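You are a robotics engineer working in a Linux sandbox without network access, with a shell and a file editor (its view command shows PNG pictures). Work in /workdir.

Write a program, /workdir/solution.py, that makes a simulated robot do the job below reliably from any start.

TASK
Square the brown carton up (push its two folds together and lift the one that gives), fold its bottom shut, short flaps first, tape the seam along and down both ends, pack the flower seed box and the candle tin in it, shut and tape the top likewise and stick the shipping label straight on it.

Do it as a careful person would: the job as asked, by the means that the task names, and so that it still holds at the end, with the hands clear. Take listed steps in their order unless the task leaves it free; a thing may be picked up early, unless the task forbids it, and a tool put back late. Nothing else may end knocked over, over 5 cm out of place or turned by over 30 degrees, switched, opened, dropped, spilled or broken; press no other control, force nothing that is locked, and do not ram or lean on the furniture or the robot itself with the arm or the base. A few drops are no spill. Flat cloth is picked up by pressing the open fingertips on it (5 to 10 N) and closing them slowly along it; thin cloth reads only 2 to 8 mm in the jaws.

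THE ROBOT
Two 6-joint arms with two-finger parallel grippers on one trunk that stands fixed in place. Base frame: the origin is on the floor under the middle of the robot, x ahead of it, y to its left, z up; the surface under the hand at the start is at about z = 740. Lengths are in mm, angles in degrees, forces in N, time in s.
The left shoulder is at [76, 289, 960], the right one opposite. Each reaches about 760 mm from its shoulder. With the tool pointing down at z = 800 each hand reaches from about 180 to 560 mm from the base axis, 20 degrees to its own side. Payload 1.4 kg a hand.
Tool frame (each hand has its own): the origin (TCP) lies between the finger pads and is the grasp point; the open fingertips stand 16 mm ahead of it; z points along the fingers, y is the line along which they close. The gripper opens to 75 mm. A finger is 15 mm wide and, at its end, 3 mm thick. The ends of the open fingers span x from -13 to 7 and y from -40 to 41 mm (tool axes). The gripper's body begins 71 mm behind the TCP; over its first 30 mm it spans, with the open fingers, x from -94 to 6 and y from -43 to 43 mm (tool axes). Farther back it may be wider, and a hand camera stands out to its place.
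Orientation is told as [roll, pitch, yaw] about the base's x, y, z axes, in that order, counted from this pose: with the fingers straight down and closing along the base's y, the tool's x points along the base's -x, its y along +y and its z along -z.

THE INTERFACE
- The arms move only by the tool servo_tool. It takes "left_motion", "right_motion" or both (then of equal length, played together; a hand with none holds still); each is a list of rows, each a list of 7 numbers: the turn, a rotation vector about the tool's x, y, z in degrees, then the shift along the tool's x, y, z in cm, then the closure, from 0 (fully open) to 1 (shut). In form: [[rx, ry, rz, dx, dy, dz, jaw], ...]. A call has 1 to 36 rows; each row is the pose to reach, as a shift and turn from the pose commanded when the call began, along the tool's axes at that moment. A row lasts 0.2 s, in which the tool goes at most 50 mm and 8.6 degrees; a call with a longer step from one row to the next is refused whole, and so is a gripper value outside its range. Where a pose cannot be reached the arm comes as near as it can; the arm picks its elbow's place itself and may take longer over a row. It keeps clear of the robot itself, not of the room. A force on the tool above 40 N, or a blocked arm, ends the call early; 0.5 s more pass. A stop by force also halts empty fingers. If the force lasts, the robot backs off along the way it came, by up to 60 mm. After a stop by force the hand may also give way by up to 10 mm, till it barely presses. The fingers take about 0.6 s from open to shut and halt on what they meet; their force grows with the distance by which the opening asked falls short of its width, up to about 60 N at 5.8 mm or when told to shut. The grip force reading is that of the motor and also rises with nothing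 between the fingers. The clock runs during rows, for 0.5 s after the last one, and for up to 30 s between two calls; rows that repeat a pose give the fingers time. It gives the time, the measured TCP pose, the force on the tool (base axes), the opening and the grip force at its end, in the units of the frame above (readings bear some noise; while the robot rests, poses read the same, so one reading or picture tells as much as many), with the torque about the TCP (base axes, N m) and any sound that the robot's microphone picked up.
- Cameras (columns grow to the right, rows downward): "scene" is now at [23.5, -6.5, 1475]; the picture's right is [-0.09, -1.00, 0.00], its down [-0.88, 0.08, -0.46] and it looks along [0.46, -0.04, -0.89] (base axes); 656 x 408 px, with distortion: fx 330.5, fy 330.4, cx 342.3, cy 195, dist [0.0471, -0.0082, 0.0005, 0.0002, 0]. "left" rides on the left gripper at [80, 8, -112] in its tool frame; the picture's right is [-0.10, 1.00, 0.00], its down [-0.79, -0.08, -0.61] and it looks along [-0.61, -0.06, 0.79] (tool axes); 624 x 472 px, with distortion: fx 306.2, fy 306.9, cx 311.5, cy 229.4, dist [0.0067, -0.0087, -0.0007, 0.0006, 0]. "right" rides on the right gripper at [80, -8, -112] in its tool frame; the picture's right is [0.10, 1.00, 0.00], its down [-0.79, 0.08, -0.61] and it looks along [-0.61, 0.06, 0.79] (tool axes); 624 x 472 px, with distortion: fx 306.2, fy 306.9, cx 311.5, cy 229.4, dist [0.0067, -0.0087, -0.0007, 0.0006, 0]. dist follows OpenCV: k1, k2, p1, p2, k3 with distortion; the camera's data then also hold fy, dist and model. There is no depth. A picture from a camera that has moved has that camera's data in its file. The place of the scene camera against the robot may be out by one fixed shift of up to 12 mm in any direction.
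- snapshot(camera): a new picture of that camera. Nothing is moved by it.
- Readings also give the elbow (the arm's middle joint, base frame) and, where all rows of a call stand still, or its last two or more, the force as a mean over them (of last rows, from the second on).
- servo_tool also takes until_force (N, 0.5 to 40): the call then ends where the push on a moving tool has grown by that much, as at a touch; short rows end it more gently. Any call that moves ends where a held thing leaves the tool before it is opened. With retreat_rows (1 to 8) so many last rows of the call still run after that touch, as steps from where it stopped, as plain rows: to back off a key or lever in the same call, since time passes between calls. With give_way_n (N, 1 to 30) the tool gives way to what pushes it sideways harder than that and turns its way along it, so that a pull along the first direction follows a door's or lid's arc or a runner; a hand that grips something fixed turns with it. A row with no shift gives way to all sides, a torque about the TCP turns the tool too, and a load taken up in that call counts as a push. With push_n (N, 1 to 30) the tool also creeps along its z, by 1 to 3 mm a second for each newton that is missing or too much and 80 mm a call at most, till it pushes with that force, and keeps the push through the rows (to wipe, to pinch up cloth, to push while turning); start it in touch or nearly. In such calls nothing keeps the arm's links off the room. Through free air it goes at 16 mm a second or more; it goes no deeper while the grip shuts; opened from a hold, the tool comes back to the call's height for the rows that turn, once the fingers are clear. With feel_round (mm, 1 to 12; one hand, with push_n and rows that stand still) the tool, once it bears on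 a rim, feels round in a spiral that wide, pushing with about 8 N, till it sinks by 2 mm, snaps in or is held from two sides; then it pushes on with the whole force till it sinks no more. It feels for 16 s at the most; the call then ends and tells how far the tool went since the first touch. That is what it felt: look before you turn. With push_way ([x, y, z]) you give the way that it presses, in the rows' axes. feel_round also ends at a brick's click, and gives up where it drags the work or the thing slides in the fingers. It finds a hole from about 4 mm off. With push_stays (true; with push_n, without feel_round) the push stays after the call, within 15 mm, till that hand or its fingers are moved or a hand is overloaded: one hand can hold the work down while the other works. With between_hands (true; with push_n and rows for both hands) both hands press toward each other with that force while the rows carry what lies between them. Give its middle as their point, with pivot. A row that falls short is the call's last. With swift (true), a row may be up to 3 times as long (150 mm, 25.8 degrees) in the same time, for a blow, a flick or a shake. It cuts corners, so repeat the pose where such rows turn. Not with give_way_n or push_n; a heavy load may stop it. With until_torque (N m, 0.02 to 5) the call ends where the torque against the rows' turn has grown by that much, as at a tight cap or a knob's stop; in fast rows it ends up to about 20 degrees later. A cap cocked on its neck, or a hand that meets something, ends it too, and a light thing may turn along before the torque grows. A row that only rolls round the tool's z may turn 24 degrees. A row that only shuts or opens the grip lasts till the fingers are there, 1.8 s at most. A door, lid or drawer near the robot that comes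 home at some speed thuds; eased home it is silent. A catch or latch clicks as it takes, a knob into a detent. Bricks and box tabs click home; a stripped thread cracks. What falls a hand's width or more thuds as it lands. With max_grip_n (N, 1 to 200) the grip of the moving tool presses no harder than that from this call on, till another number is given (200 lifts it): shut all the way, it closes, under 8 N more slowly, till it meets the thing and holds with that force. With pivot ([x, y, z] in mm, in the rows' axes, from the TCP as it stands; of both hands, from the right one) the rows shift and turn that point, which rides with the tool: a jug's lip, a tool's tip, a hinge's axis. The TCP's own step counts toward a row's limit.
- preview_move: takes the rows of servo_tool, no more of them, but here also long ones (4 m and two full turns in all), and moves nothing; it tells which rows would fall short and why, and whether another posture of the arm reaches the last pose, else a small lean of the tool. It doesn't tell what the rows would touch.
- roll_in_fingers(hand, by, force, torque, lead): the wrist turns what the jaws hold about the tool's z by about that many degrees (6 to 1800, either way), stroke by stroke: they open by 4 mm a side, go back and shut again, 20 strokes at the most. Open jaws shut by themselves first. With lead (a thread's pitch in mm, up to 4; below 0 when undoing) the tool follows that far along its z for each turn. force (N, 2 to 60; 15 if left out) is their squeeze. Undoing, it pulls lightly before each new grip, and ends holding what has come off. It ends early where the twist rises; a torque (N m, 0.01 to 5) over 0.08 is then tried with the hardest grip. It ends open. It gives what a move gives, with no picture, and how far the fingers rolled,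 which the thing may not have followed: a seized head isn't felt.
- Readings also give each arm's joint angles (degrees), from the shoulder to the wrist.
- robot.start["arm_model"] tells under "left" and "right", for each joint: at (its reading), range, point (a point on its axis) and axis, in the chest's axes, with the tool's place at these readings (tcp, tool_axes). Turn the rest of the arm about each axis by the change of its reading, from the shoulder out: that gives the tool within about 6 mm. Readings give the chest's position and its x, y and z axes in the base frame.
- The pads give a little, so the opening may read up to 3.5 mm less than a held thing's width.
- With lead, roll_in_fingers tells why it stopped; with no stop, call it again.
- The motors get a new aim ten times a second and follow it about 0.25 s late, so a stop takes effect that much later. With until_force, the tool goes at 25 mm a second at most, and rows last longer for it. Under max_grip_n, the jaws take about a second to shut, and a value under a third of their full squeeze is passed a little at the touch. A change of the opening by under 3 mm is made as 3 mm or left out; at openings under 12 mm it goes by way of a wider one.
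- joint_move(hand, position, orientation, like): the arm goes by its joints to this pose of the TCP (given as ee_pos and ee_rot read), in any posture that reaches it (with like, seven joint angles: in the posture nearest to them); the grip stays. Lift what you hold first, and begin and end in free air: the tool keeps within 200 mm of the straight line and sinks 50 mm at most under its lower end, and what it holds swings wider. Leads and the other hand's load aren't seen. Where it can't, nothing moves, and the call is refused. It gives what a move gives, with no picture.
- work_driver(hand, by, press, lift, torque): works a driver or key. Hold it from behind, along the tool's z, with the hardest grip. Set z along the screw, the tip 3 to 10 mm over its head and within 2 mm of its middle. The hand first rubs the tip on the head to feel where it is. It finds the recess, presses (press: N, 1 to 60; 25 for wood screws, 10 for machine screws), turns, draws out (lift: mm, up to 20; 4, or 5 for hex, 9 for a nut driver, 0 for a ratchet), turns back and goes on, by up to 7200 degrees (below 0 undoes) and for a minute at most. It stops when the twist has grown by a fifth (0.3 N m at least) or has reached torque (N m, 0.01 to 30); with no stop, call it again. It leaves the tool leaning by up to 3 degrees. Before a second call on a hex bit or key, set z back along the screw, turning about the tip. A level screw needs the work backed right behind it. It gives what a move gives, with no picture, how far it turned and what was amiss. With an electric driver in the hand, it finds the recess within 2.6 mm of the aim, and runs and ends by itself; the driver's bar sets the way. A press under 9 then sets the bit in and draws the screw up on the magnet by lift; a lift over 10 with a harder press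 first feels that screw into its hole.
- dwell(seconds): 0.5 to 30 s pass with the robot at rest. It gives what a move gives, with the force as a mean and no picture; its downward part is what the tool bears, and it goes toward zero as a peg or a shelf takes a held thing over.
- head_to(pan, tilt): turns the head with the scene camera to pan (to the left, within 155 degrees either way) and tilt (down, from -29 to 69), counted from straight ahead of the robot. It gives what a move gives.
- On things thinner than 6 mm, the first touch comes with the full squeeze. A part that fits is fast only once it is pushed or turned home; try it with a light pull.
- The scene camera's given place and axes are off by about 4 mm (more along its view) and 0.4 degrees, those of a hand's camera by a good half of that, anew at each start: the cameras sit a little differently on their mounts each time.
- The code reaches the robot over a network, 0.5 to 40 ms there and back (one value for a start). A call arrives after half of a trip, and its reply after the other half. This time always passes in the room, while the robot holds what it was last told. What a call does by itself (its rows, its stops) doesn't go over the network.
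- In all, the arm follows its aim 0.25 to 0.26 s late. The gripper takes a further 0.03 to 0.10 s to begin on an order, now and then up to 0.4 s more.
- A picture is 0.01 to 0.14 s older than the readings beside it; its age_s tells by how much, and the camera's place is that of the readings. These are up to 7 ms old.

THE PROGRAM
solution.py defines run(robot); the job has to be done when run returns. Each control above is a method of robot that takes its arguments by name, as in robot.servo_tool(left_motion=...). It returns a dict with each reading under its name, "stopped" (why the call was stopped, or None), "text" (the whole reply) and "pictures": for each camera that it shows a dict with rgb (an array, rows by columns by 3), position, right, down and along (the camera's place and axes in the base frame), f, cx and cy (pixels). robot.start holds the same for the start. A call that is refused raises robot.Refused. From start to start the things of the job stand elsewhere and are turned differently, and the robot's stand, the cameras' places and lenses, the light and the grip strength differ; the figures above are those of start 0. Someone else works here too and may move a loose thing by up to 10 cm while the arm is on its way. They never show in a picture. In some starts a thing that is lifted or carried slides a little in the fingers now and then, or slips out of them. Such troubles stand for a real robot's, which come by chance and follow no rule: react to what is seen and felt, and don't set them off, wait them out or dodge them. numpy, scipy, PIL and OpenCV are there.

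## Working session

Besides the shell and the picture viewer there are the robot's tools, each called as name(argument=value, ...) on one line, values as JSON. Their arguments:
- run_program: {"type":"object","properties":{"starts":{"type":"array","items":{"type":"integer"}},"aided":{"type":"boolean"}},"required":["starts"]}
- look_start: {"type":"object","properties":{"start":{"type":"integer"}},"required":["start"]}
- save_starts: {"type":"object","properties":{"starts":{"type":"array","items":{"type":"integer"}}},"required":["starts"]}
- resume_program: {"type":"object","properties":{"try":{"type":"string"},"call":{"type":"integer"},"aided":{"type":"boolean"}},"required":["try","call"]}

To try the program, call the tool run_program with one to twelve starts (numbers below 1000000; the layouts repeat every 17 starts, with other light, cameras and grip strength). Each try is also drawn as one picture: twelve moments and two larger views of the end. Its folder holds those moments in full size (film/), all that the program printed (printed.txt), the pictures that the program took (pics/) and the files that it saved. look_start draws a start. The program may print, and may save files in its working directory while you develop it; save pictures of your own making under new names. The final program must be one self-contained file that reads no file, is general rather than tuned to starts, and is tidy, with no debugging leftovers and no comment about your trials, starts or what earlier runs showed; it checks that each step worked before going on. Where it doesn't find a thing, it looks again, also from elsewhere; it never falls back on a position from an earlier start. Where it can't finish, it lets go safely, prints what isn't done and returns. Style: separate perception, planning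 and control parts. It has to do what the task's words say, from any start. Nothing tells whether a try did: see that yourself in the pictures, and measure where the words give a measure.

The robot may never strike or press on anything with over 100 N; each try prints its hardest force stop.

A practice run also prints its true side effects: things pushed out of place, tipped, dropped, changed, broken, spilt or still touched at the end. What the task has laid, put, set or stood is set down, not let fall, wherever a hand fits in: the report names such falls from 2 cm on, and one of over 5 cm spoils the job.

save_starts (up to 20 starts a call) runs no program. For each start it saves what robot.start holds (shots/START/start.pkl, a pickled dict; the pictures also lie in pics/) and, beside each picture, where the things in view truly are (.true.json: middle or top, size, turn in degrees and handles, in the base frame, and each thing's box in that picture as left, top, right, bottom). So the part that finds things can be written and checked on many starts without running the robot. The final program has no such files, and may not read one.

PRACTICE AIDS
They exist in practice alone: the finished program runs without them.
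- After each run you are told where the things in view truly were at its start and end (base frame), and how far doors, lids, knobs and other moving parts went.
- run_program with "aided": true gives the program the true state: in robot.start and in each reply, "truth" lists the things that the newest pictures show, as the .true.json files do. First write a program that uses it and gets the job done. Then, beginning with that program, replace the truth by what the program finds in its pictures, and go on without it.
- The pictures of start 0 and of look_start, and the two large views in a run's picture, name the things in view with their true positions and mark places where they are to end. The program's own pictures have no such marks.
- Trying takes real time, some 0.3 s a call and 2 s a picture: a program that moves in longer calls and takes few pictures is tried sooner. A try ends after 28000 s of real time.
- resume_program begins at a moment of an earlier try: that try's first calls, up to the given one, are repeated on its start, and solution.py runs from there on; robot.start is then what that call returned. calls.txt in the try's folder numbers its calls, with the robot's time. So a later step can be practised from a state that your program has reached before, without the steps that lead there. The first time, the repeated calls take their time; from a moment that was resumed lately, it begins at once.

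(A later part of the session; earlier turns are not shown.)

```bash
cd /workdir; sed -n 118,182p src/b_perception.py; cat src/c_planning.py
```

```text
    for i in range(4):
        a, b = posts[i], posts[(i + 1) % 4]
        way = unit(b - a)
        out = vec(way[1], -way[0], 0)
        hinge, tip = (LONG_HINGE, LONG_TIP) if i % 2 else (SHORT_HINGE, SHORT_TIP)
        solids.append(np.array([p + z * Z + t * out for p in (a, b) for z in (-hinge, hinge) for t in (-CARD / 2, CARD / 2)]))
        for sign, angle in ((1, upper[i]), (-1, lower[i])):
            sine, cosine = sincos(angle)
            reach, face = sign * cosine * Z - sine * out, sign * sine * Z + cosine * out
            solids.append(np.array([p + sign * hinge * Z + r * reach + t * face for p in (a + 3 * way, b - 3 * way)
                                    for r in (0, tip - hinge) for t in (-CARD / 2, CARD / 2)]))
    return solids


def flat_shape():
    return dict(card=[corners((-110, -126, 0), (260, 126, 10))])


def lying_shape(corner=90.0):
    """The open tube on a long wall; the frame lies under that wall's middle, x along the tube."""
    s, c = sincos(corner)
    middle = pose((0, -SHORT / 2 * c, (SHORT * s + CARD) / 2), np.column_stack([-Y, Z, -X]))
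    return dict(card=[apply(middle, solid) for solid in carton_solids(corner)])


def standing_shape(taped):
    """The carton with its tube upright, on open flaps or on its taped bottom; x along the seam."""
    def shape(corner=90.0, short=0.0, left=0.0, right=0.0):
        solids = carton_solids(corner, (short, left, short, right), (90,) * 4 if taped else (0,) * 4)
        return dict(card=[solid + (CLOSED_END if taped else LONG_TIP) * Z for solid in solids])
    return shape


def tumbled_shape():
    """The carton on an end wall, its open top toward -x; the frame lies under that wall's middle."""
    middle = pose((0, 0, (LONG + CARD) / 2), np.column_stack([Z, Y, -X]))
    return dict(card=[apply(middle, solid) for solid in carton_solids(90, (0,) * 4, (90,) * 4)])


def box_shape():
    return dict(thing=[corners((-42.5, -21, 0), (42.5, 21, 40))], green=[corners((-42.5, -21, 39), (42.5, 21, 40))])


def tin_shape():
    return dict(thing=[cylinder(0, 0, 27.5, 0, 42)], yellow=[cylinder(0, 0, 25, 41, 42)])


def gun_shape():
    """The tape gun on its side, x from the handle to the roller."""
    handle, roll = corners((-153, -27, 16), (-25, -6, 42)), cylinder(39, 8, 54.5, 5, 53)
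    return dict(thing=[handle, roll, cylinder(*ROLLER[:2], 12, 2, 54)], card=[roll],
                green=[handle, cylinder(39, 8, 33, 53, 54)])


def label_shape(height):
    return lambda: dict(pale=[corners((-57, -38, height), (57, 38, height))])


def feeder_shape():
    """The label on its feeder, in the label's frame; it overhangs toward -x."""
    return dict(pale=label_shape(FEEDER_TOP)()['pale'], thing=[corners((-33, -60, 0), (85, 60, FEEDER_TOP))],
                dark=[corners((-30, side * 41, FEEDER_TOP), (85, side * 60, FEEDER_TOP)) for side in (-1, 1)])


class Match:
# ======================================================================================== planning

FINGER = ((16, -4, 3), (0, -20, 7), (-18, -40, 13), (-35, -60, 19), (-55, -80, 26), (-72, -90, 28))
NOTHING = np.zeros((0, 4))
SHUT_TOP = {False: LONG_TIP + CLOSED_END, True: 2 * CLOSED_END + 1}


def hand_balls(gap):
    """Balls (x, y, z, radius) in the tool frame that cover the hand."""
    balls = []
    for (z, back, thick), side in product(FINGER, (-1, 1)):
        balls += [(x, side * (gap + thick) / 2, z - 1, 1) for x in np.linspace(back, 6, 2 - back // 35)[1:-1]]
        balls += [(x, side * (gap / 2 + t), z - 1, 1) for x in (back, 6) for t in (0, thick)]
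    balls += [(x, y, z, 2) for x in (-92, -44, 4) for y in (-41, 0, 41) for z in (-74, -92)]
    balls += [(-44, 0, z, 33) for z in (-110, -140)]
    balls += [(x, 0, -115, 10) for x in (5, 25, 45, 65)] + [(88, y, -116, 17) for y in (-6, 6)]
    return np.array(balls, float)


def arm_balls(model, q, balls):
    """Centres and radii of the balls that cover a tool and, last, its arm, for joint angles (..., 6)."""
    T, joints = model.chain(q)
    tool = np.einsum('...ij,nj->...ni', T[..., :3, :3], balls[:, :3]) + T[..., None, :3, 3]
    weights, radii = [], []
    for link, shares, radius in ((0, (0.4, 0.7, 1), 55), (1, (0.25, 0.5, 0.75, 1), 45), (2, (0.5, 1), 42)):
        weights += [np.eye(4)[link] * (1 - s) + np.eye(4)[link + 1] * s for s in shares]
        radii += [radius] * len(shares)
    return np.concatenate([tool, np.array(weights) @ joints], -2), np.r_[balls[:, 3], radii]


def arm_solids(model, q, gap, carried, own):
    """Convex solids that cover what a camera sees of an arm; own tells that it is this hand's camera."""
    T, joints = model.chain(q)
    solids = [np.array([(x, side * (gap / 2 + t), z + 2) for z, back, thick in FINGER for x in (back - 2, 9) for t in (-2, thick + 2)])
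              for side in (-1, 1)]
    solids.append(corners((-97, -max(46, gap / 2 + 31), -95), (9, max(46, gap / 2 + 31), -68)))
    if own:
        return [apply(T, solid) for solid in solids]
    solids += [corners((-80, -36, -170), (-8, 36, -92)), corners((0, -24, -134), (106, 24, -98))]
    solids += [corners(ball[:3] - ball[3], ball[:3] + ball[3]) for ball in carried]
    cube = corners((-42,) * 3, (42,) * 3)
    return [apply(T, solid) for solid in solids] + [np.vstack([a + cube, b + cube]) for a, b in zip(joints, joints[1:])]


class Block:
    """A box-shaped obstacle between two corners given in its frame."""

    def __init__(self, frame, low, high, tool_only=False):
        self.back = inv(frame @ shift(*(vec(*low) + vec(*high)) / 2))
        self.half = np.abs(vec(*high) - vec(*low)) / 2
        self.tool_only = tool_only

    def distance(self, points):
        d = np.abs(apply(self.back, points)) - self.half
        return np.linalg.norm(np.maximum(d, 0), axis=-1) + np.minimum(d.max(-1), 0)


class OtherArm:
    """An arm as an obstacle for the other one."""
    tool_only = False

    def __init__(self, model, q, gap, carried):
        balls = [(x, side * (gap / 2 + y), z, r) for side in (-1, 1)
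                 for x, y, z, r in ((-3, 2, 4, 14), (-15, 5, -25, 25), (-55, 8, -62, 36), (-15, 8, -65, 32))]
        balls += [(-44, 0, -105, 45), (-44, 0, -140, 36), (20, 0, -115, 14), (50, 0, -115, 14), (88, 0, -116, 25), *carried]
        self.centres, self.radii = arm_balls(model, q, np.array(balls, float))

    def distance(self, points):
        square = (points ** 2).sum(-1)[..., None] - 2 * points @ self.centres.T + (self.centres ** 2).sum(-1)
        return (np.sqrt(np.maximum(square, 0)) - self.radii).min(-1)


BODY = [Block(BASE, (-150, -1000, 0), (148, 1000, 934), True), Block(BASE, (-100, -80, 900), (60, 80, 1550))]
TABLE_TOP = Block(BASE, (150, -1000, 600), (1000, 1000, TABLE))
LOW_THINGS = Block(BASE, (150, -1000, 600), (1000, 1000, TABLE + 85))


def poster_blocks(frame):
    """The leaning poster and the parcels that stand beside it."""
    return [Block(frame @ pose((0, 0, 0), ry(28)), (0, -220, 0), (300, 220, 320)),
            Block(frame, (-10, 300, 0), (300, 900, 130)), Block(frame, (-10, -900, 0), (300, -300, 200))]


def feeder_blocks(frame):
    return [Block(frame, (-33, -60, 0), (85, 60, FEEDER_TOP)), Block(frame, (-57, -38, FEEDER_TOP - 3), (0, 38, FEEDER_TOP + 1))]


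def gun_blocks(frame):
    return [Block(frame, (-153, -27, 0), (-25, -6, 42)), Block(frame, (70, -63, 0), (153, 0, 56)),
            *[Block(frame @ pose((39, 8, 0), rz(turn)), (-53, -15, 0), (53, 15, 55)) for turn in range(0, 180, 30)]]


def carton_block(frame, height):
    return Block(frame, (-115, -80, 0), (115, 80, height))


def clearances(model, q, balls, obstacles):
    """Distance of an arm from each obstacle (last axis), for joint angles (..., 6)."""
    centres, radii = arm_balls(model, q, balls)
    counts = [len(balls) if o.tool_only else None for o in obstacles]
    return np.stack([(o.distance(centres[..., :n, :]) - radii[:n]).min(-1) for o, n in zip(obstacles, counts)], -1)


def comfort(arm, poses, balls, obstacles):
    """How well an arm takes poses (..., 4, 4): the least of its joints' margin in degrees and its clearance in mm."""
    q = arm.model.ik(poses)
    return np.minimum(arm.model.margin(q - arm.offset), clearances(arm.model, q, balls, obstacles).min(-1))


def best_of(arm, options, costs, gap, obstacles, enough=10.0):
    """Index and comfort of the best among lists of poses; a cost weighs like a degree or mm of comfort."""
    ease = comfort(arm, np.array(options), hand_balls(gap), obstacles).min(-1)
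    best = int(np.argmax(np.minimum(ease, enough) + 2 * np.minimum(ease, 2) - np.asarray(costs, float)))
    return best, ease[best]


def find_route(arm, q0, q1, balls, obstacles, margin):
    """Joint angles of a free way from q0 to q1 and by how much it misses the margin; a cross-entropy search."""
    model = arm.model
    ends = np.minimum(clearances(model, np.array([q0, q1]), balls, obstacles) - 1, margin)
    places = model.fk(np.array([q0, q1]))[:, :3, 3]
    knots = vec(0, 0.12, 0.37, 0.63, 0.88, 1)
    spread = np.array([np.interp(np.linspace(0, 1, 33), knots, w) for w in np.eye(6)]).T
    straight = q0 + knots[:, None] * (q1 - q0)
    low, high = model.lo + arm.offset + 4, model.hi + arm.offset - 4

    def judge(ways):
        q = spread @ ways
        away = np.linalg.norm(model.fk(q)[..., None, :3, 3] - places, axis=-1)
        need = np.minimum((ends + 0.25 * away[..., None]).min(-2), margin)
        short = np.maximum(need - clearances(model, q, balls, obstacles), 0).max(-1)
        return short.max(-1), np.sqrt((np.diff(ways, axis=-2) ** 2).sum((-1, -2))) + 4 * short.sum(-1) + 10 * short.max(-1)

    best, (miss, _) = straight, judge(straight)
    random = np.random.default_rng(0)
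    for width in (12, 25, 40):
        mean, sigma = straight[1:-1], np.full((4, 6), float(width))
        for turn in range(12):
            if miss < 2 and (turn == 0 or turn > 4):
                break
            noise = 0.7 * random.normal(size=(30, 4, 6)) + 0.7 * random.normal(size=(30, 1, 6))
            ways = np.repeat(straight[None], 30, 0)
            ways[:, 1:-1] = np.clip(mean + sigma * noise, low, high)
            ways[0] = best
            misses, costs = judge(ways)
            order = np.argsort(costs)[:6]
            best, miss = ways[order[0]], misses[order[0]]
            mean, sigma = ways[order, 1:-1].mean(0), 0.5 * sigma + 0.5 * ways[order, 1:-1].std(0)
    return best, miss


def rows_along(model, way, step, turn):
    """Tool poses, one a row, along a way given by joint angles."""
    fine = np.concatenate([np.linspace(a, b, 20, endpoint=False) for a, b in zip(way, way[1:])] + [way[-1:]])
    T = model.fk(fine)
    turned = np.degrees(np.linalg.norm(np.diff(T[:, :3, :3], axis=0), axis=(1, 2)) / math.sqrt(2))
    effort = np.maximum(np.linalg.norm(np.diff(T[:, :3, 3], axis=0), axis=1) / step, turned / turn)
    effort = np.r_[0, np.cumsum(np.maximum(effort, np.abs(np.diff(fine, axis=0)).max(1) / (1.3 * turn)) + 1e-6)]
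    shares = np.linspace(0, 1, math.ceil(1.15 * effort[-1]) + 2)[1:]
    marks = effort[-1] * (shares - 0.08 * np.sin(2 * math.pi * shares))
    return list(model.fk(np.column_stack([np.interp(marks, effort, column) for column in fine.T])))


# Poses of the hands for each piece of work, in the frame of the thing that is worked on.

PARK = dict(left=pose((230, 400, 990), from_rpy((0, -5, 20))), right=pose((200, -520, 990), from_rpy((0, -5, -50))))
CAMERA, SIGHT = vec(80, 0, -112), unit((-0.3, 0, 0.95))


def dipped(heading, pitch, roll=0.0):
    """Tool axes that point along a heading and down by pitch, the camera on the lower side."""
    return rz(heading) @ ry(pitch) @ aim(X, -Z) @ rz(roll)


def fingertip(frame, point, R):
    """The pose that puts the tip of the shut fingers at a point of a frame."""
    return frame @ pose(np.asarray(point, float) - R @ vec(1.5, 0, 15), R)


def pad(frame, point, R, y):
    """The pose that puts the end of the finger pad that stands at y in the tool at a point of a frame."""
    return frame @ pose(np.asarray(point, float) - R @ vec(1.5, y, 15.5), R)


def heading_from(arm, point):
    return math.degrees(math.atan2(point[1] - arm.model.foot[1], point[0] - arm.model.foot[0]))


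def viewing_poses(arm, target, obstacles, count, distances=(250, 400)):
    """Poses, as different as can be, from which a hand's camera looks at a point without the arm being stretched."""
    random = np.random.default_rng(count)
    heading = heading_from(arm, target)
    poses = []
    for turn, pitch, roll, distance in random.uniform((-60, 45, -80, distances[0]), (60, 88, 80, distances[1]), (600, 4)):
        R = dipped(heading + turn, pitch, roll)
        poses.append(pose(target - distance * R @ SIGHT - R @ CAMERA, R))
    poses = np.array(poses)
    q = arm.model.ik(poses)
    ease = np.minimum(arm.model.margin(q), clearances(arm.model, q, hand_balls(OPENING), obstacles).min(-1) / 4)
    ease = np.minimum(ease, q[:, 2] - 50)
    good = np.argsort(-ease)[:max(3 * count, int((ease > 9).sum()))]
    marks = q[good] * (1.5, 1, 1, 0.5, 1, 0.5)
    chosen = [0]
    while len(chosen) < count:
        chosen.append(int(np.linalg.norm(marks[:, None] - marks[chosen], axis=-1).min(1).argmax()))
    return list(poses[good[sorted(chosen, key=lambda i: marks[i, 0])]])


def drag_pose(arm, flat, spot, height, pitch):
    point = apply(flat, (*spot, height))
    return fingertip(BASE, point, dipped(heading_from(arm, point), pitch))


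def stop_pose(flat, u, z, style):
    """The left fingertip as a stop at the fold that stays down."""
    tilt, heading, v = style
    s, c = sincos(tilt)
    return fingertip(flat, (u, v, z), rz(heading) @ aim((s, 0, -c), -Y))


def lift_pose(flat, u, z, tilt=45.0):
    """The right fingertips at the fold that lifts."""
    s, c = sincos(tilt)
    return fingertip(flat, (u, 0, z), aim(rz(-15) @ (-s, 0, -c), rz(-5) @ -Y))


def arc_pose(flat, angle, radius, out=5.0):
    """The right fingertips on the rising wall; past the upright they stand steeper."""
    s, c = sincos(angle)
    return lift_pose(flat, 110 + radius * c + out * s, CARD + radius * s - out * c, min(45, 72 - 0.3 * angle))


class Tipping:
    """Tips a carton whose open end faces the robot onto its far end, by the upper flap."""

    def __init__(self, frame, goal, far, height):
        self.frame, self.far, self.height = frame, far, height
        self.end = goal @ shift(-far - height / 2, 0, 0)

    def before(self, depth, lift):
        return self.frame @ pose((-51 - depth, 0, self.height + lift), ry(24) @ aim(X, -Y))

    def at(self, share):
        frame = blend(self.frame, self.end, share)
        hinge = apply(frame @ pose((self.far, 0, 0), ry(90 * share)), (-51 - self.far, 0, self.height))
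        R = frame[:3, :3] @ ry(24 + 61 * share)
        return pose(hinge - 51 * R @ X + 2 * share * Z, R @ aim(X, -Y))


class Folding:
    """Two facing flaps, each pushed by a finger's pad; the frame's y runs across their hinges."""

    def __init__(self, carton, short, upright):
        self.short = short
        self.frame = facing(carton @ spin(90 if short else 0), 0)
        self.half = 110.0 if short else 75.0
        self.hinge = (CLOSED_END if upright else LONG_TIP) + (SHORT_HINGE if short else LONG_HINGE)
        self.end = 158.0 if short else 88.0

    def gap(self, angle):
        return np.interp(angle, (68, 85), (32 if self.short else 26, 10))

    def at(self, hand, angle):
        s, c = sincos(angle)
        side, radius = SIDE[hand], np.interp(angle, (35, 75), (54 if self.short else 60, 48))
        across = self.half - radius * s + 4 * c - np.interp(angle, (90, 150), (0, 3))
        R = rx(-side * np.interp(angle, (0, 80, 110, 150), (12, 28, 25, 3))) @ dipped(0, 70 if self.short else 58)
        return pad(self.frame, (-8, side * across, self.hinge + radius * c + 4 * s), R, side * self.gap(angle) / 2)

    def ready(self, hand):
        return shift(0, 0, 35) @ self.at(hand, -15)

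    def key_poses(self, hand):
        return [self.ready(hand)] + [self.at(hand, a) for a in np.linspace(-12, self.end, 6)]


def flap_grips(upright):
    """Grips from above on the standing long flaps, in the carton's frame."""
    height = (CLOSED_END if upright else LONG_TIP) + LONG_HINGE + 56
    return [pose((0, side * SHORT / 2, height), dipped(heading, pitch))
            for side, heading, pitch in product((-1, 1), (0, 180), (60, 70, 80, 90))]


def tumble_pose(carton, hand, x, z, tilt, out=0.0):
    """A pad on a long wall, about which the carton swings from its open flaps onto its end."""
    side = SIDE[hand]
    R = ry(np.interp(tilt, (35, 80), (42, 82))) @ rz(-side * 42) @ aim(X, -Z)
    return pad(carton, (x, side * (78.3 + out), z), R, side * OPENING / 2)


TUMBLE = ((-88, 140, 38), (-88, 180, 48), (-88, 220, 62), (-80, 245, 75), (-20, 235, 80), (25, 210, 80), (25, 197, 80))

GUN_GRIP = pose((-52, -16.5, 22), dipped(0, 55))
GUN_BALLS = np.array([(x, -16.5, 29, 18) for x in (-140, -115, -90)] + [(105, -30, 29, 32), (141, -51, 15, 16), (141, -51, 43, 16)]
                     + [(39 + 30 * sincos(a)[0], 8 + 30 * sincos(a)[1], 29, 34) for a in range(0, 360, 60)], float)


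def carried_balls(grip, balls):
    """Balls given in a thing's frame, in the frame of the tool that holds it with this grip."""
    return np.c_[apply(inv(grip), balls[:, :3]), balls[:, 3]]


def gun_pose(carton, grip, x, z, slope, y=0.0):
    """The gun upright in the plane of the seam, its roller at (x, y, z) and its handle sloping up toward the robot."""
    R = ry(slope) @ rx(90)
    return carton @ pose(vec(x, y, z) - R @ ROLLER, R) @ grip


def straddle_pose(carton, x, z, heading=-35.0, pitch=45.0, y=0.0):
    """The open left hand with a fingertip on each long flap."""
    return fingertip(carton, (x, y, z), dipped(heading, pitch))


FAR_SLOPE, NEAR_SLOPE = 70.0, 44.0


def taping_key_poses(carton, upright):
    top = SHUT_TOP[upright]
    right = [(138, top - 50, FAR_SLOPE), (127, top + 16, FAR_SLOPE), (56, top + 9, 66), (-56, top + 9, NEAR_SLOPE + 5),
             (-133, top + 16, NEAR_SLOPE), (-123, top - 58, NEAR_SLOPE), (-135, top - 55, NEAR_SLOPE + 10)]
    return dict(right=[gun_pose(carton, GUN_GRIP, *p) for p in right],
                left=[straddle_pose(carton, -20, top + 70), straddle_pose(carton, -20, top), straddle_pose(carton, 58, top, -65, 40)])


def reach_in(frame, u, v, z, lean, roll):
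    """A hand from above that closes along the frame's y; it leans toward -x, and then toward -y."""
    return frame @ pose((u, v, z), rx(roll) @ ry(-lean) @ aim(-Z, -X))


class Item:
    """A thing to be packed: how it is found and held, and its way into the carton."""

    def __init__(self, name, shape, find, size, headings, force, off_middle, way):
        self.name, self.shape, self.find, self.size = name, shape, find, size
        self.headings, self.force, self.off_middle, self.way = headings, force, off_middle, way
        self.lean = way[-1][3]
        self.frame, self.packed = None, False

    def block(self):
        return Block(self.frame, (-self.size[0] / 2, -self.size[1] / 2, 0), (self.size[0] / 2, self.size[1] / 2, self.size[2]))

    def grips(self, leans, rolls):
        """Grips in the thing's frame, with their lean and roll."""
        return [(reach_in(spin(heading), self.off_middle, 0, 32, lean, roll), lean, roll)
                for heading, lean, roll in product(self.headings, leans, rolls)]

    def balls(self):
        reach = (self.size[0] - self.size[1]) / 2
        return np.array([(x, 0, 21, self.size[1] / 2 + 6) for x in (-reach, 0, reach)])


def make_items():
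    """Both go side by side into the carton's middle, where the short flaps can be bent down past them."""
    box = [(14, 15, 240, 28, 4), (14, 18, 170, 16, 8), (14, 24, 125, 10, 12), (16, 33, 85, 8, 18), (17, 42, 43, 8, 19)]
    tin = [(14, -5, 240, 26, 0), (14, -10, 170, 16, -1), (15, -15, 120, 11, -4), (17, -18, 85, 9, -6), (17, -18, 39, 8, -6)]
    return [Item('flower seed box', box_shape, find_box, (85, 42, 40), (0, 180), 12, 12, box),
            Item('candle tin', tin_shape, find_tin, (55, 55, 42), range(0, 360, 15), 15, 0, tin)]


def above(grip):
    """The pose from which a grip is looked at and made."""
    return shift(0, 0, 25) @ grip @ shift(0, 0, -52)


def label_pose(frame, x, z, pitch, camera_side):
    """A hand that closes up and down, at a point of a frame under the label's near edge."""
    return frame @ pose((x, 0, z), ry(pitch) @ aim(X, camera_side * Y))


def choose_place(arms, table, obstacles, preferred, yaws, footprint, key_poses):
    """The place on the table where the carton has room and both arms reach what is to be done there."""
    steps = np.array(list(product(range(-60, 61, 10), range(-80, 81, 10), yaws)), float)
    frames = np.array([on_table(*(preferred + step)) for step in steps])
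    points = np.einsum('fij,nj->fni', frames[:, :3, :3], footprint) + frames[:, None, :3, 3]
    edge = table.from_edge(points)
    inland = np.where(table.room(points) < edge - 6, table.room(points), 99)
    worth = 2 * np.minimum(inland - 22, 0).min(1) + 40 * (np.mean(edge > 0, 1) - 1) - np.linalg.norm(steps * (0.05, 0.04, 0.1), axis=1)
    for hand, poses, balls in key_poses:
        ease = comfort(arms[hand], frames[:, None] @ np.array(poses), balls, obstacles).min(1)
        worth += np.minimum(ease, 8) + 3 * np.minimum(ease, 3)
    return frames[worth.argmax()]


def patch(low, high):
    """Points on the table that fill a rectangle."""
    xs, ys = (np.linspace(a, b, int((b - a) / 25) + 2) for a, b in zip(low, high))
    return np.array([(x, y, 0) for x in xs for y in ys])


class Places:
    """Where the carton is to be for each piece of work."""

    def __init__(self, arms, table, obstacles, items):
        def choose(preferred, yaws, footprint, *key_poses):
            return choose_place(arms, table, obstacles, vec(*preferred), yaws, footprint, key_poses)

        def folding(yaw, short, upright):
            fold = Folding(spin(yaw), short, upright)
            return [(hand, [spin(-yaw) @ T for T in fold.key_poses(hand)], hand_balls(30)) for hand in HANDS]

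        def taping(upright):
            poses = taping_key_poses(BASE, upright)
            return [('left', poses['left'], hand_balls(OPENING)),
                    ('right', poses['right'], np.vstack([hand_balls(21), carried_balls(GUN_GRIP, GUN_BALLS)]))]

        carton = patch((-115, -80), (115, 80))
        lifting = [lift_pose(BASE, 280, 0), arc_pose(BASE, 90, 143), arc_pose(BASE, 137, 143)]
        self.flat = choose((405, -115, -90), range(-20, 21, 5), np.vstack([patch((-112, -127), (262, 127)), patch((-150, -20), (295, 20))]),
                           ('right', lifting, hand_balls(7)), ('left', [stop_pose(BASE, -150, 3, (40, 15, -10))], hand_balls(0)))
        self.bottom_across = choose((400, -125, -90), (0,), carton, *folding(-90, True, False))
        self.bottom_along = choose((410, -130, 0), (0,), carton, *folding(0, False, False), *taping(False),
                                   *[(hand, [tumble_pose(BASE, hand, *p) for p in TUMBLE], hand_balls(OPENING)) for hand in HANDS])
        self.top_across = choose((385, -70, -90), (-8, 0, 8), carton, *folding(-90, True, True),
                                 ('left', [reach_in(BASE, *p) for item in items for p in item.way], hand_balls(50)))
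        self.top_along = choose((420, -110, 0), range(0, 21, 4), carton, *folding(0, False, True), *taping(True))
        self.busy_to = max(self.flat[1, 3] + 250, self.top_across[1, 3] + 185)
```

```bash
cd /workdir; cat src/d_control.py dev/wrap.py
```

```text
# ========================================================================================= control

class OutOfReach(Trouble):
    """A move was not made because an arm would have fallen short."""


class Arm:
    """State of one arm: what was commanded, what is read, and the calibration between them."""
    FRICTION = vec(0.2, 0.6, 0.6, 0.35, 0.35, 0.4)
    STIFFNESS = np.radians(vec(80, 80, 80, 10, 10, 10))

    def __init__(self, name, start):
        self.name = name
        self.model = self.told = ArmModel(start['arm_model'][name], np.array(start['chest position']))
        self.offset, self.trim = np.zeros(6), np.zeros(6)
        self.carry()
        self.update(start)
        self.forget()
        self.gap, self.gripping = self.width, False

    def update(self, reply):
        self.reading = pose(reply[f'{self.name}_ee_pos'], from_rpy(reply[f'{self.name}_ee_rot']))
        self.width = float(reply[f'{self.name}_grip_width'])

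    def calibrate(self, offset, length):
        self.offset, self.model = offset.copy(), self.told.longer(length)
        self.goal = self.pose

    def carry(self, balls=NOTHING, load=(0, 0, 0, 0), point=(0, 0, 14)):
        """Tells the shape and the weight (place, N) of what the tool holds, and the point with which it pushes."""
        self.carried, self.load, self.point = balls, vec(*load), vec(*point)

    def forget(self):
        self.command, self.goal, self.lead, self.push = self.reading, self.pose, np.zeros(6), np.zeros(3)

    def learn(self):
        """Takes what the joints lack of their goals into the trim."""
        error = self.model.ik(self.goal) - self.q
        self.trim = np.clip(self.trim + 0.8 * error, -2.5, 2.5)
        self.lead = np.clip(self.lead + 1.5 * error, -self.FRICTION, self.FRICTION)

    def needed_push(self, most):
        """The push that would bring the tool's point to its goal against a steady resistance."""
        J = self.model.jacobian(self.q, self.point)
        compliance = J.T @ (J / self.STIFFNESS[:, None]) / (1000 * math.radians(1))
        force = self.push + 0.8 * np.linalg.solve(compliance, self.lag)
        return force * min(1.0, most / np.linalg.norm(force))

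    @property
    def lag(self):
        return apply(self.goal, self.point) - apply(self.pose, self.point)

    @property
    def q(self):
        return self.told.ik(self.reading) + self.offset

    @property
    def pose(self):
        return self.model.fk(self.q)

    def as_obstacle(self):
        return OtherArm(self.model, self.q, self.width, self.carried)

    def commands(self, path, push):
        """What to command so that the tool truly follows the path, against its friction and a growing push."""
        before, out = self.model.ik(self.goal), []
        for q, force in zip(self.model.ik(np.array(path)), np.linspace(self.push, push, len(path) + 1)[1:]):
            self.lead = np.clip(self.lead + 3 * (q - before), -self.FRICTION, self.FRICTION)
            before = q
            torques = self.model.torques(q, force, self.point) + self.model.torques(q, self.load[3] * Z, self.load[:3])
            out.append(q - self.offset + self.lead + self.trim + torques / self.STIFFNESS)
        self.goal, self.push = path[-1], np.array(push, float)
        return list(self.told.fk(np.clip(out, self.told.lo + 1, self.told.hi - 1)))


class Rig:
    """Moves both arms along paths of true poses, and takes pictures."""

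    def __init__(self, robot):
        self.robot = robot
        self.arm = {hand: Arm(hand, robot.start) for hand in HANDS}
        self.left, self.right = self.arm['left'], self.arm['right']
        self.calibration = Calibration({hand: arm.told for hand, arm in self.arm.items()})
        self.sounds = []

    def take(self, reply):
        self.sounds += str(reply.get('heard') or '').replace(',', ' ').split()
        for arm in self.arm.values():
            arm.update(reply)
        return reply

    def dwell(self, seconds):
        self.take(self.robot.dwell(seconds=seconds))

    def come_to_rest(self):
        for _ in range(5):
            before = [arm.reading for arm in self.arm.values()]
            self.dwell(0.5)
            if all(apart(T, arm.reading) < 0.8 for T, arm in zip(before, self.arm.values())):
                break

    def look(self, camera='scene'):
        picture = self.robot.snapshot(camera=camera)['pictures'][camera]
        view = View(picture, camera, self.arm[camera].reading if camera in HANDS else None)
        view.T = self.calibration.camera(view)
        for hand, arm in self.arm.items():
            view.hide(arm_solids(arm.model, arm.q, arm.width, arm.carried, hand == camera))
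        return view

    def send(self, commands, gaps, strict=False, **options):
        """Plays commanded poses. A strict move is left out if it would fall short."""
        before, rows = {hand: self.arm[hand].command for hand in commands}, []
        for i in range(len(next(iter(commands.values())))):
            parts = max(len(line(before[hand], path[i], 49, 8.4)) for hand, path in commands.items())
            rows += [{hand: (blend(before[hand], path[i], (k + 1) / parts), gaps[hand][i]) for hand, path in commands.items()}
                     for k in range(parts)]
            before = {hand: path[i] for hand, path in commands.items()}
        for first in range(0, len(rows), 36):
            chunk = rows[first:first + 36]
            motions = {f'{hand}_motion': [self.row(hand, *row[hand]) for row in chunk] for hand in commands}
            short = 'fall short' in self.robot.preview_move(**motions)['text']
            if short and strict:
                for hand in commands:
                    self.arm[hand].goal = self.arm[hand].pose
                raise OutOfReach('an arm has no free way')
            for hand in commands:
                self.arm[hand].command, self.arm[hand].gap = chunk[-1][hand]
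            stopped = str(self.take(self.robot.servo_tool(**motions, **options))['stopped'] or '')
            let_go = re.search(r'row (\d+) \((\w+) hand\): the held thing left', stopped)
            harmless = not stopped or let_go and not self.arm[let_go[2]].gripping
            if let_go:
                self.arm[let_go[2]].gripping = False
            if stopped or short:
                for hand in commands:
                    self.resync(hand, harmless)
            if not harmless:
                raise Trouble(stopped.split(';')[0])
            if stopped:
                rest = rows[first + int(let_go[1]) - 1:]
                return self.send(*[{hand: [row[hand][i] for row in rest] for hand in commands} for i in (0, 1)], **options)

    def row(self, hand, command, gap):
        step = inv(self.arm[hand].command) @ command
        return [float(x) for x in (*logr(step[:3, :3]), *step[:3, 3] / 10, np.clip(1 - gap / OPENING, 0, 1))]

    def resync(self, hand, keep_goal):
        """Makes the commanded pose known again after a move that did not end as told."""
        arm = self.arm[hand]
        goal, push = arm.goal, arm.push
        arm.forget()
        try:
            self.take(self.robot.joint_move(hand=hand, position=arm.command[:3, 3].tolist(),
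                                            orientation=to_rpy(arm.command[:3, :3]).tolist()))
        except self.robot.Refused:
            pass
        if keep_goal:
            arm.goal, arm.push = goal, push

    def play(self, paths, gaps=None, push=None, **options):
        """Follows one true pose a row with each hand."""
        n = max(len(path) for path in paths.values())
        commands, opening = {}, {}
        for hand, path in paths.items():
            arm = self.arm[hand]
            commands[hand] = arm.commands(list(path) + [path[-1]] * (n - len(path)), (push or {}).get(hand, arm.push))
            opening[hand] = np.broadcast_to((gaps or {}).get(hand, arm.gap), n)
        self.send(commands, opening, **options)

    def move(self, goals, step=40.0, turn=7.0, rows=0, gaps=None, push=None):
        """Straight lines to a pose, or through a list of poses, for each hand."""
        paths = {}
        for hand, stops in goals.items():
            before, paths[hand] = self.arm[hand].goal, []
            for T in stops if isinstance(stops, list) else [stops]:
                paths[hand] += line(before, T, step, turn, rows)
                before = T
        self.play(paths, gaps, push)

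    def press(self, rows=3, **forces):
        """Changes the hands' pushes where they stand."""
        self.play({hand: [self.arm[hand].goal] * rows for hand in forces}, push=forces)

    def travel(self, hand, goal, obstacles, gap=None, gentle=False):
        """Goes to a pose through free air."""
        arm = self.arm[hand]
        gap = arm.gap if gap is None else gap
        balls = np.vstack([hand_balls(max(gap, arm.width)), arm.carried])
        obstacles = [*obstacles, *BODY, self.arm[OTHER[hand]].as_obstacle()]
        for margin in (25, 45, 70):
            way, miss = find_route(arm, arm.model.ik(arm.goal), arm.model.ik(goal), balls, obstacles, margin)
            if miss > margin:
                break
            try:
                rows = rows_along(arm.model, way, *((25, 5) if gentle else (40, 7)))
                return self.play({hand: rows}, {hand: gap}, {hand: 0 * Z}, strict=True)
            except OutOfReach:
                pass
        raise OutOfReach(f'the {hand} arm has no free way')

    def settle(self, *hands, tries=3):
        """Trims the commands till the hands are at their goals; for free air only."""
        for _ in range(tries):
            off = {self.arm[hand]: (self.arm[hand].lag, self.arm[hand].trim) for hand in hands
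                   if np.linalg.norm(self.arm[hand].lag) > 1.5}
            if not off:
                break
            for arm in off:
                arm.learn()
            self.play({arm.name: [arm.goal] for arm in off})
            for arm, (lag, trim) in off.items():
                if np.linalg.norm(lag) > 8 and arm.lag @ lag > 0.85 * lag @ lag:
                    arm.trim = trim
                    raise Trouble(f'the {arm.name} hand is held up by something')

    def insist(self, *hands, most, within=4.0, tries=3):
        """Pushes harder till the hands are at their goals; gives how far they stay behind."""
        for left in range(tries, -1, -1):
            behind = max(np.linalg.norm(self.arm[hand].lag) for hand in hands)
            if behind < within or not left:
                return behind
            self.press(2, **{hand: self.arm[hand].needed_push(most) for hand in hands})

    def jaws(self, hand, gap, rows=4, **options):
        self.arm[hand].gripping = False
        self.send({hand: [self.arm[hand].command] * rows}, {hand: [gap] * rows}, **options)

    def grip(self, hand, force):
        self.jaws(hand, 0, 7, max_grip_n=force)
        self.arm[hand].gripping = True
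        return self.arm[hand].width




# ---- dev wrapper
import pickle, os, time, traceback
np.set_printoptions(precision=1, suppress=True, linewidth=200)
LOG = open('log.txt', 'w')
def log(*a):
    print(f'{CLOCK[0]} {CLOCK[1]:.0f}s', *a, file=LOG, flush=True)
CLOCK = [0, 0.0]
TRUTH = {}
class Proxy:
    def __init__(s, robot): s._r = robot; s.start = robot.start; s.Refused = robot.Refused
    def __getattr__(s, n):
        f = getattr(s._r, n)
        def call(**k):
            r = f(**k); CLOCK[0] += 1
            if 'time_s' in r: CLOCK[1] = r['time_s']
            if n == 'preview_move' and 'fall short' in r['text']: log('SHORT', r['text'][:170])
            if r.get('stopped'): log('STOP', r['stopped'][:150])
            if r.get('heard') and r['heard'] not in ('rip', 'snap'): log('HEARD', r['heard'])
            if n == 'snapshot':
                TRUTH.update({t['name']: t for t in r.get('truth') or []}); s.last = r
                if k['camera'] == 'scene' and r.get('truth'): log('   pic', brief(r['truth']))
            if n == 'servo_tool': s.forces = {h: np.array(r[h + '_force']) for h in HANDS}
            return r
        return call
def brief(truth):
    out = {}
    for t in truth:
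        n = t['name']
        if 'now' in t:
            k = ''.join(x[0] for x in n.split()[2:4]).upper().replace('W', 'w'); v = t['now']
            if k == 'Bw': v = 180 - v
            if k[1] == 'w': k = 'w'
            if abs(v) > 1.5: out[k] = f'{k}={v:.0f}'
        elif n == 'brown carton': out['~'] = f"c{[int(x) for x in t['centre']]} y{t['yaw']:.0f} t{t['tilt']}"
    return ' '.join(out[k] for k in sorted(out))
def true_of(name):
    t = TRUTH.get(name)
    return vec(*t['centre'][:2], t['yaw']) if t else None
def traced(cls, name, show):
    f = getattr(cls, name)
    def g(self, *a, **k):
        r = f(self, *a, **k); m = show(self, r, *a, **k)
        if m is not None: log(name, *m)
        return r
    setattr(cls, name, g)
traced(Job, 'find', lambda j, r, name, *a, **k: (name, place_of(r.frame), np.round(r.extra), f'q{r.quality:.2f}', *(['true', true_of(name)] if name in TRUTH else [])))
traced(Job, 'approach', lambda j, r, hand, name, *a: (hand, name, place_of(r)))
traced(Job, 'observe', lambda j, r, *a: (r,) if len(a) > 1 else None)
traced(Rig, 'grip', lambda g, r, hand, f: (hand, r))
traced(Rig, 'insist', lambda g, r, *a, **k: (round(r), *[g.arm[h].push.round() for h in a]) if r > 5 else None)
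traced(Calibration, 'add', lambda c, r, *a: (place_of(r[0]), round(r[1], 2), 'L', c.x[:6], c.x[6:9], round(c.x[12], 1), 'R', c.x[13:19], c.x[19:22], round(c.x[25], 1)))
traced(Job, 'plan_places', lambda j, r: ([place_of(getattr(j.places, k)).round().astype(int).tolist() for k in ('flat', 'bottom_across', 'bottom_along', 'top_across', 'top_along')],))
traced(Job, 'best_grip', lambda j, r, hand, item, *a: (hand, item.name, round(r[1], 1)))
traced(Taping, 'roll', lambda t, r, x, z, *a, **k: (round(x), z, (t.roller() - [0, 0, t.top]).round(), ''.join(w[0] for w in r)))
_refine, _tape_share = refine, tape_share
def tape_share(*a):
    r = _tape_share(*a); log('tape share', round(r, 2)); return r
def refine(*a, **k):
    r = _refine(*a, **k)
    import sys
    if sys._getframe(1).f_code.co_name in ('confirm', 'approach'): log('  refit', f'q{r.quality:.2f} d{apart(r.frame, a[2]):.0f}')
    return r
STEP = [0]
def ints(v): return ','.join(str(int(round(x))) for x in v)
traced(Rig, 'play', lambda g, r, paths, *a, **k: [f"{h[0].upper()} {ints(apply(g.arm[h].pose, g.arm[h].point))} lag {ints(g.arm[h].lag)} F {ints(g.robot.forces[h])} |" for h in paths] if STEP[0] in VERBOSE else None)
_print = print
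def print(*a, **k):
    if 'file' not in k: log('!!', *a)
    _print(*a, **k)
class Pick(pickle.Pickler):
    def persistent_id(s, o):
        if isinstance(o, Proxy): return 'robot'
        if callable(o) and getattr(o, '__name__', '') in globals() and not isinstance(o, type): return o.__name__
        if isinstance(o, type) and globals().get(o.__name__) is o: return o.__name__
        if isinstance(o, View): return 'None'
def run(robot):
    robot = Proxy(robot); first = 0
    if robot.start['time_s'] > 0.5:
        class Un(pickle.Unpickler):
            def persistent_load(s, n): return robot if n == 'robot' else None if n == 'None' else globals()[n]
        first, CLOCK[:], job = Un(open(RESUME, 'rb')).load()
        fresh = make_items()
        for a, b in zip(job.items, fresh): a.way, a.lean, a.force, a.off_middle = b.way, b.lean, b.force, b.off_middle
        if first <= 6: job.rig.calibration.batches = []; job.rig.calibration.tips = {}
        if 'fixup' in globals(): fixup(job)
    else:
        job = Job(robot)
    steps = job.steps()
    for i, (name, step) in list(enumerate(steps))[first:LAST]:
        Pick(open(f'state{i}.pkl', 'wb')).dump((i, CLOCK, job))
        STEP[0] = i; log('== step', i, name); _print(f'[{i}:{CLOCK[0]}]', end=' ')
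        try:
            if not job.attempt(step):
                print('not done:', name); return
        except Exception:
            print(traceback.format_exc()[-700:]); return
    Pick(open(f'state{i + 1}.pkl', 'wb')).dump((i + 1, CLOCK, job))
    print('end', CLOCK)
```

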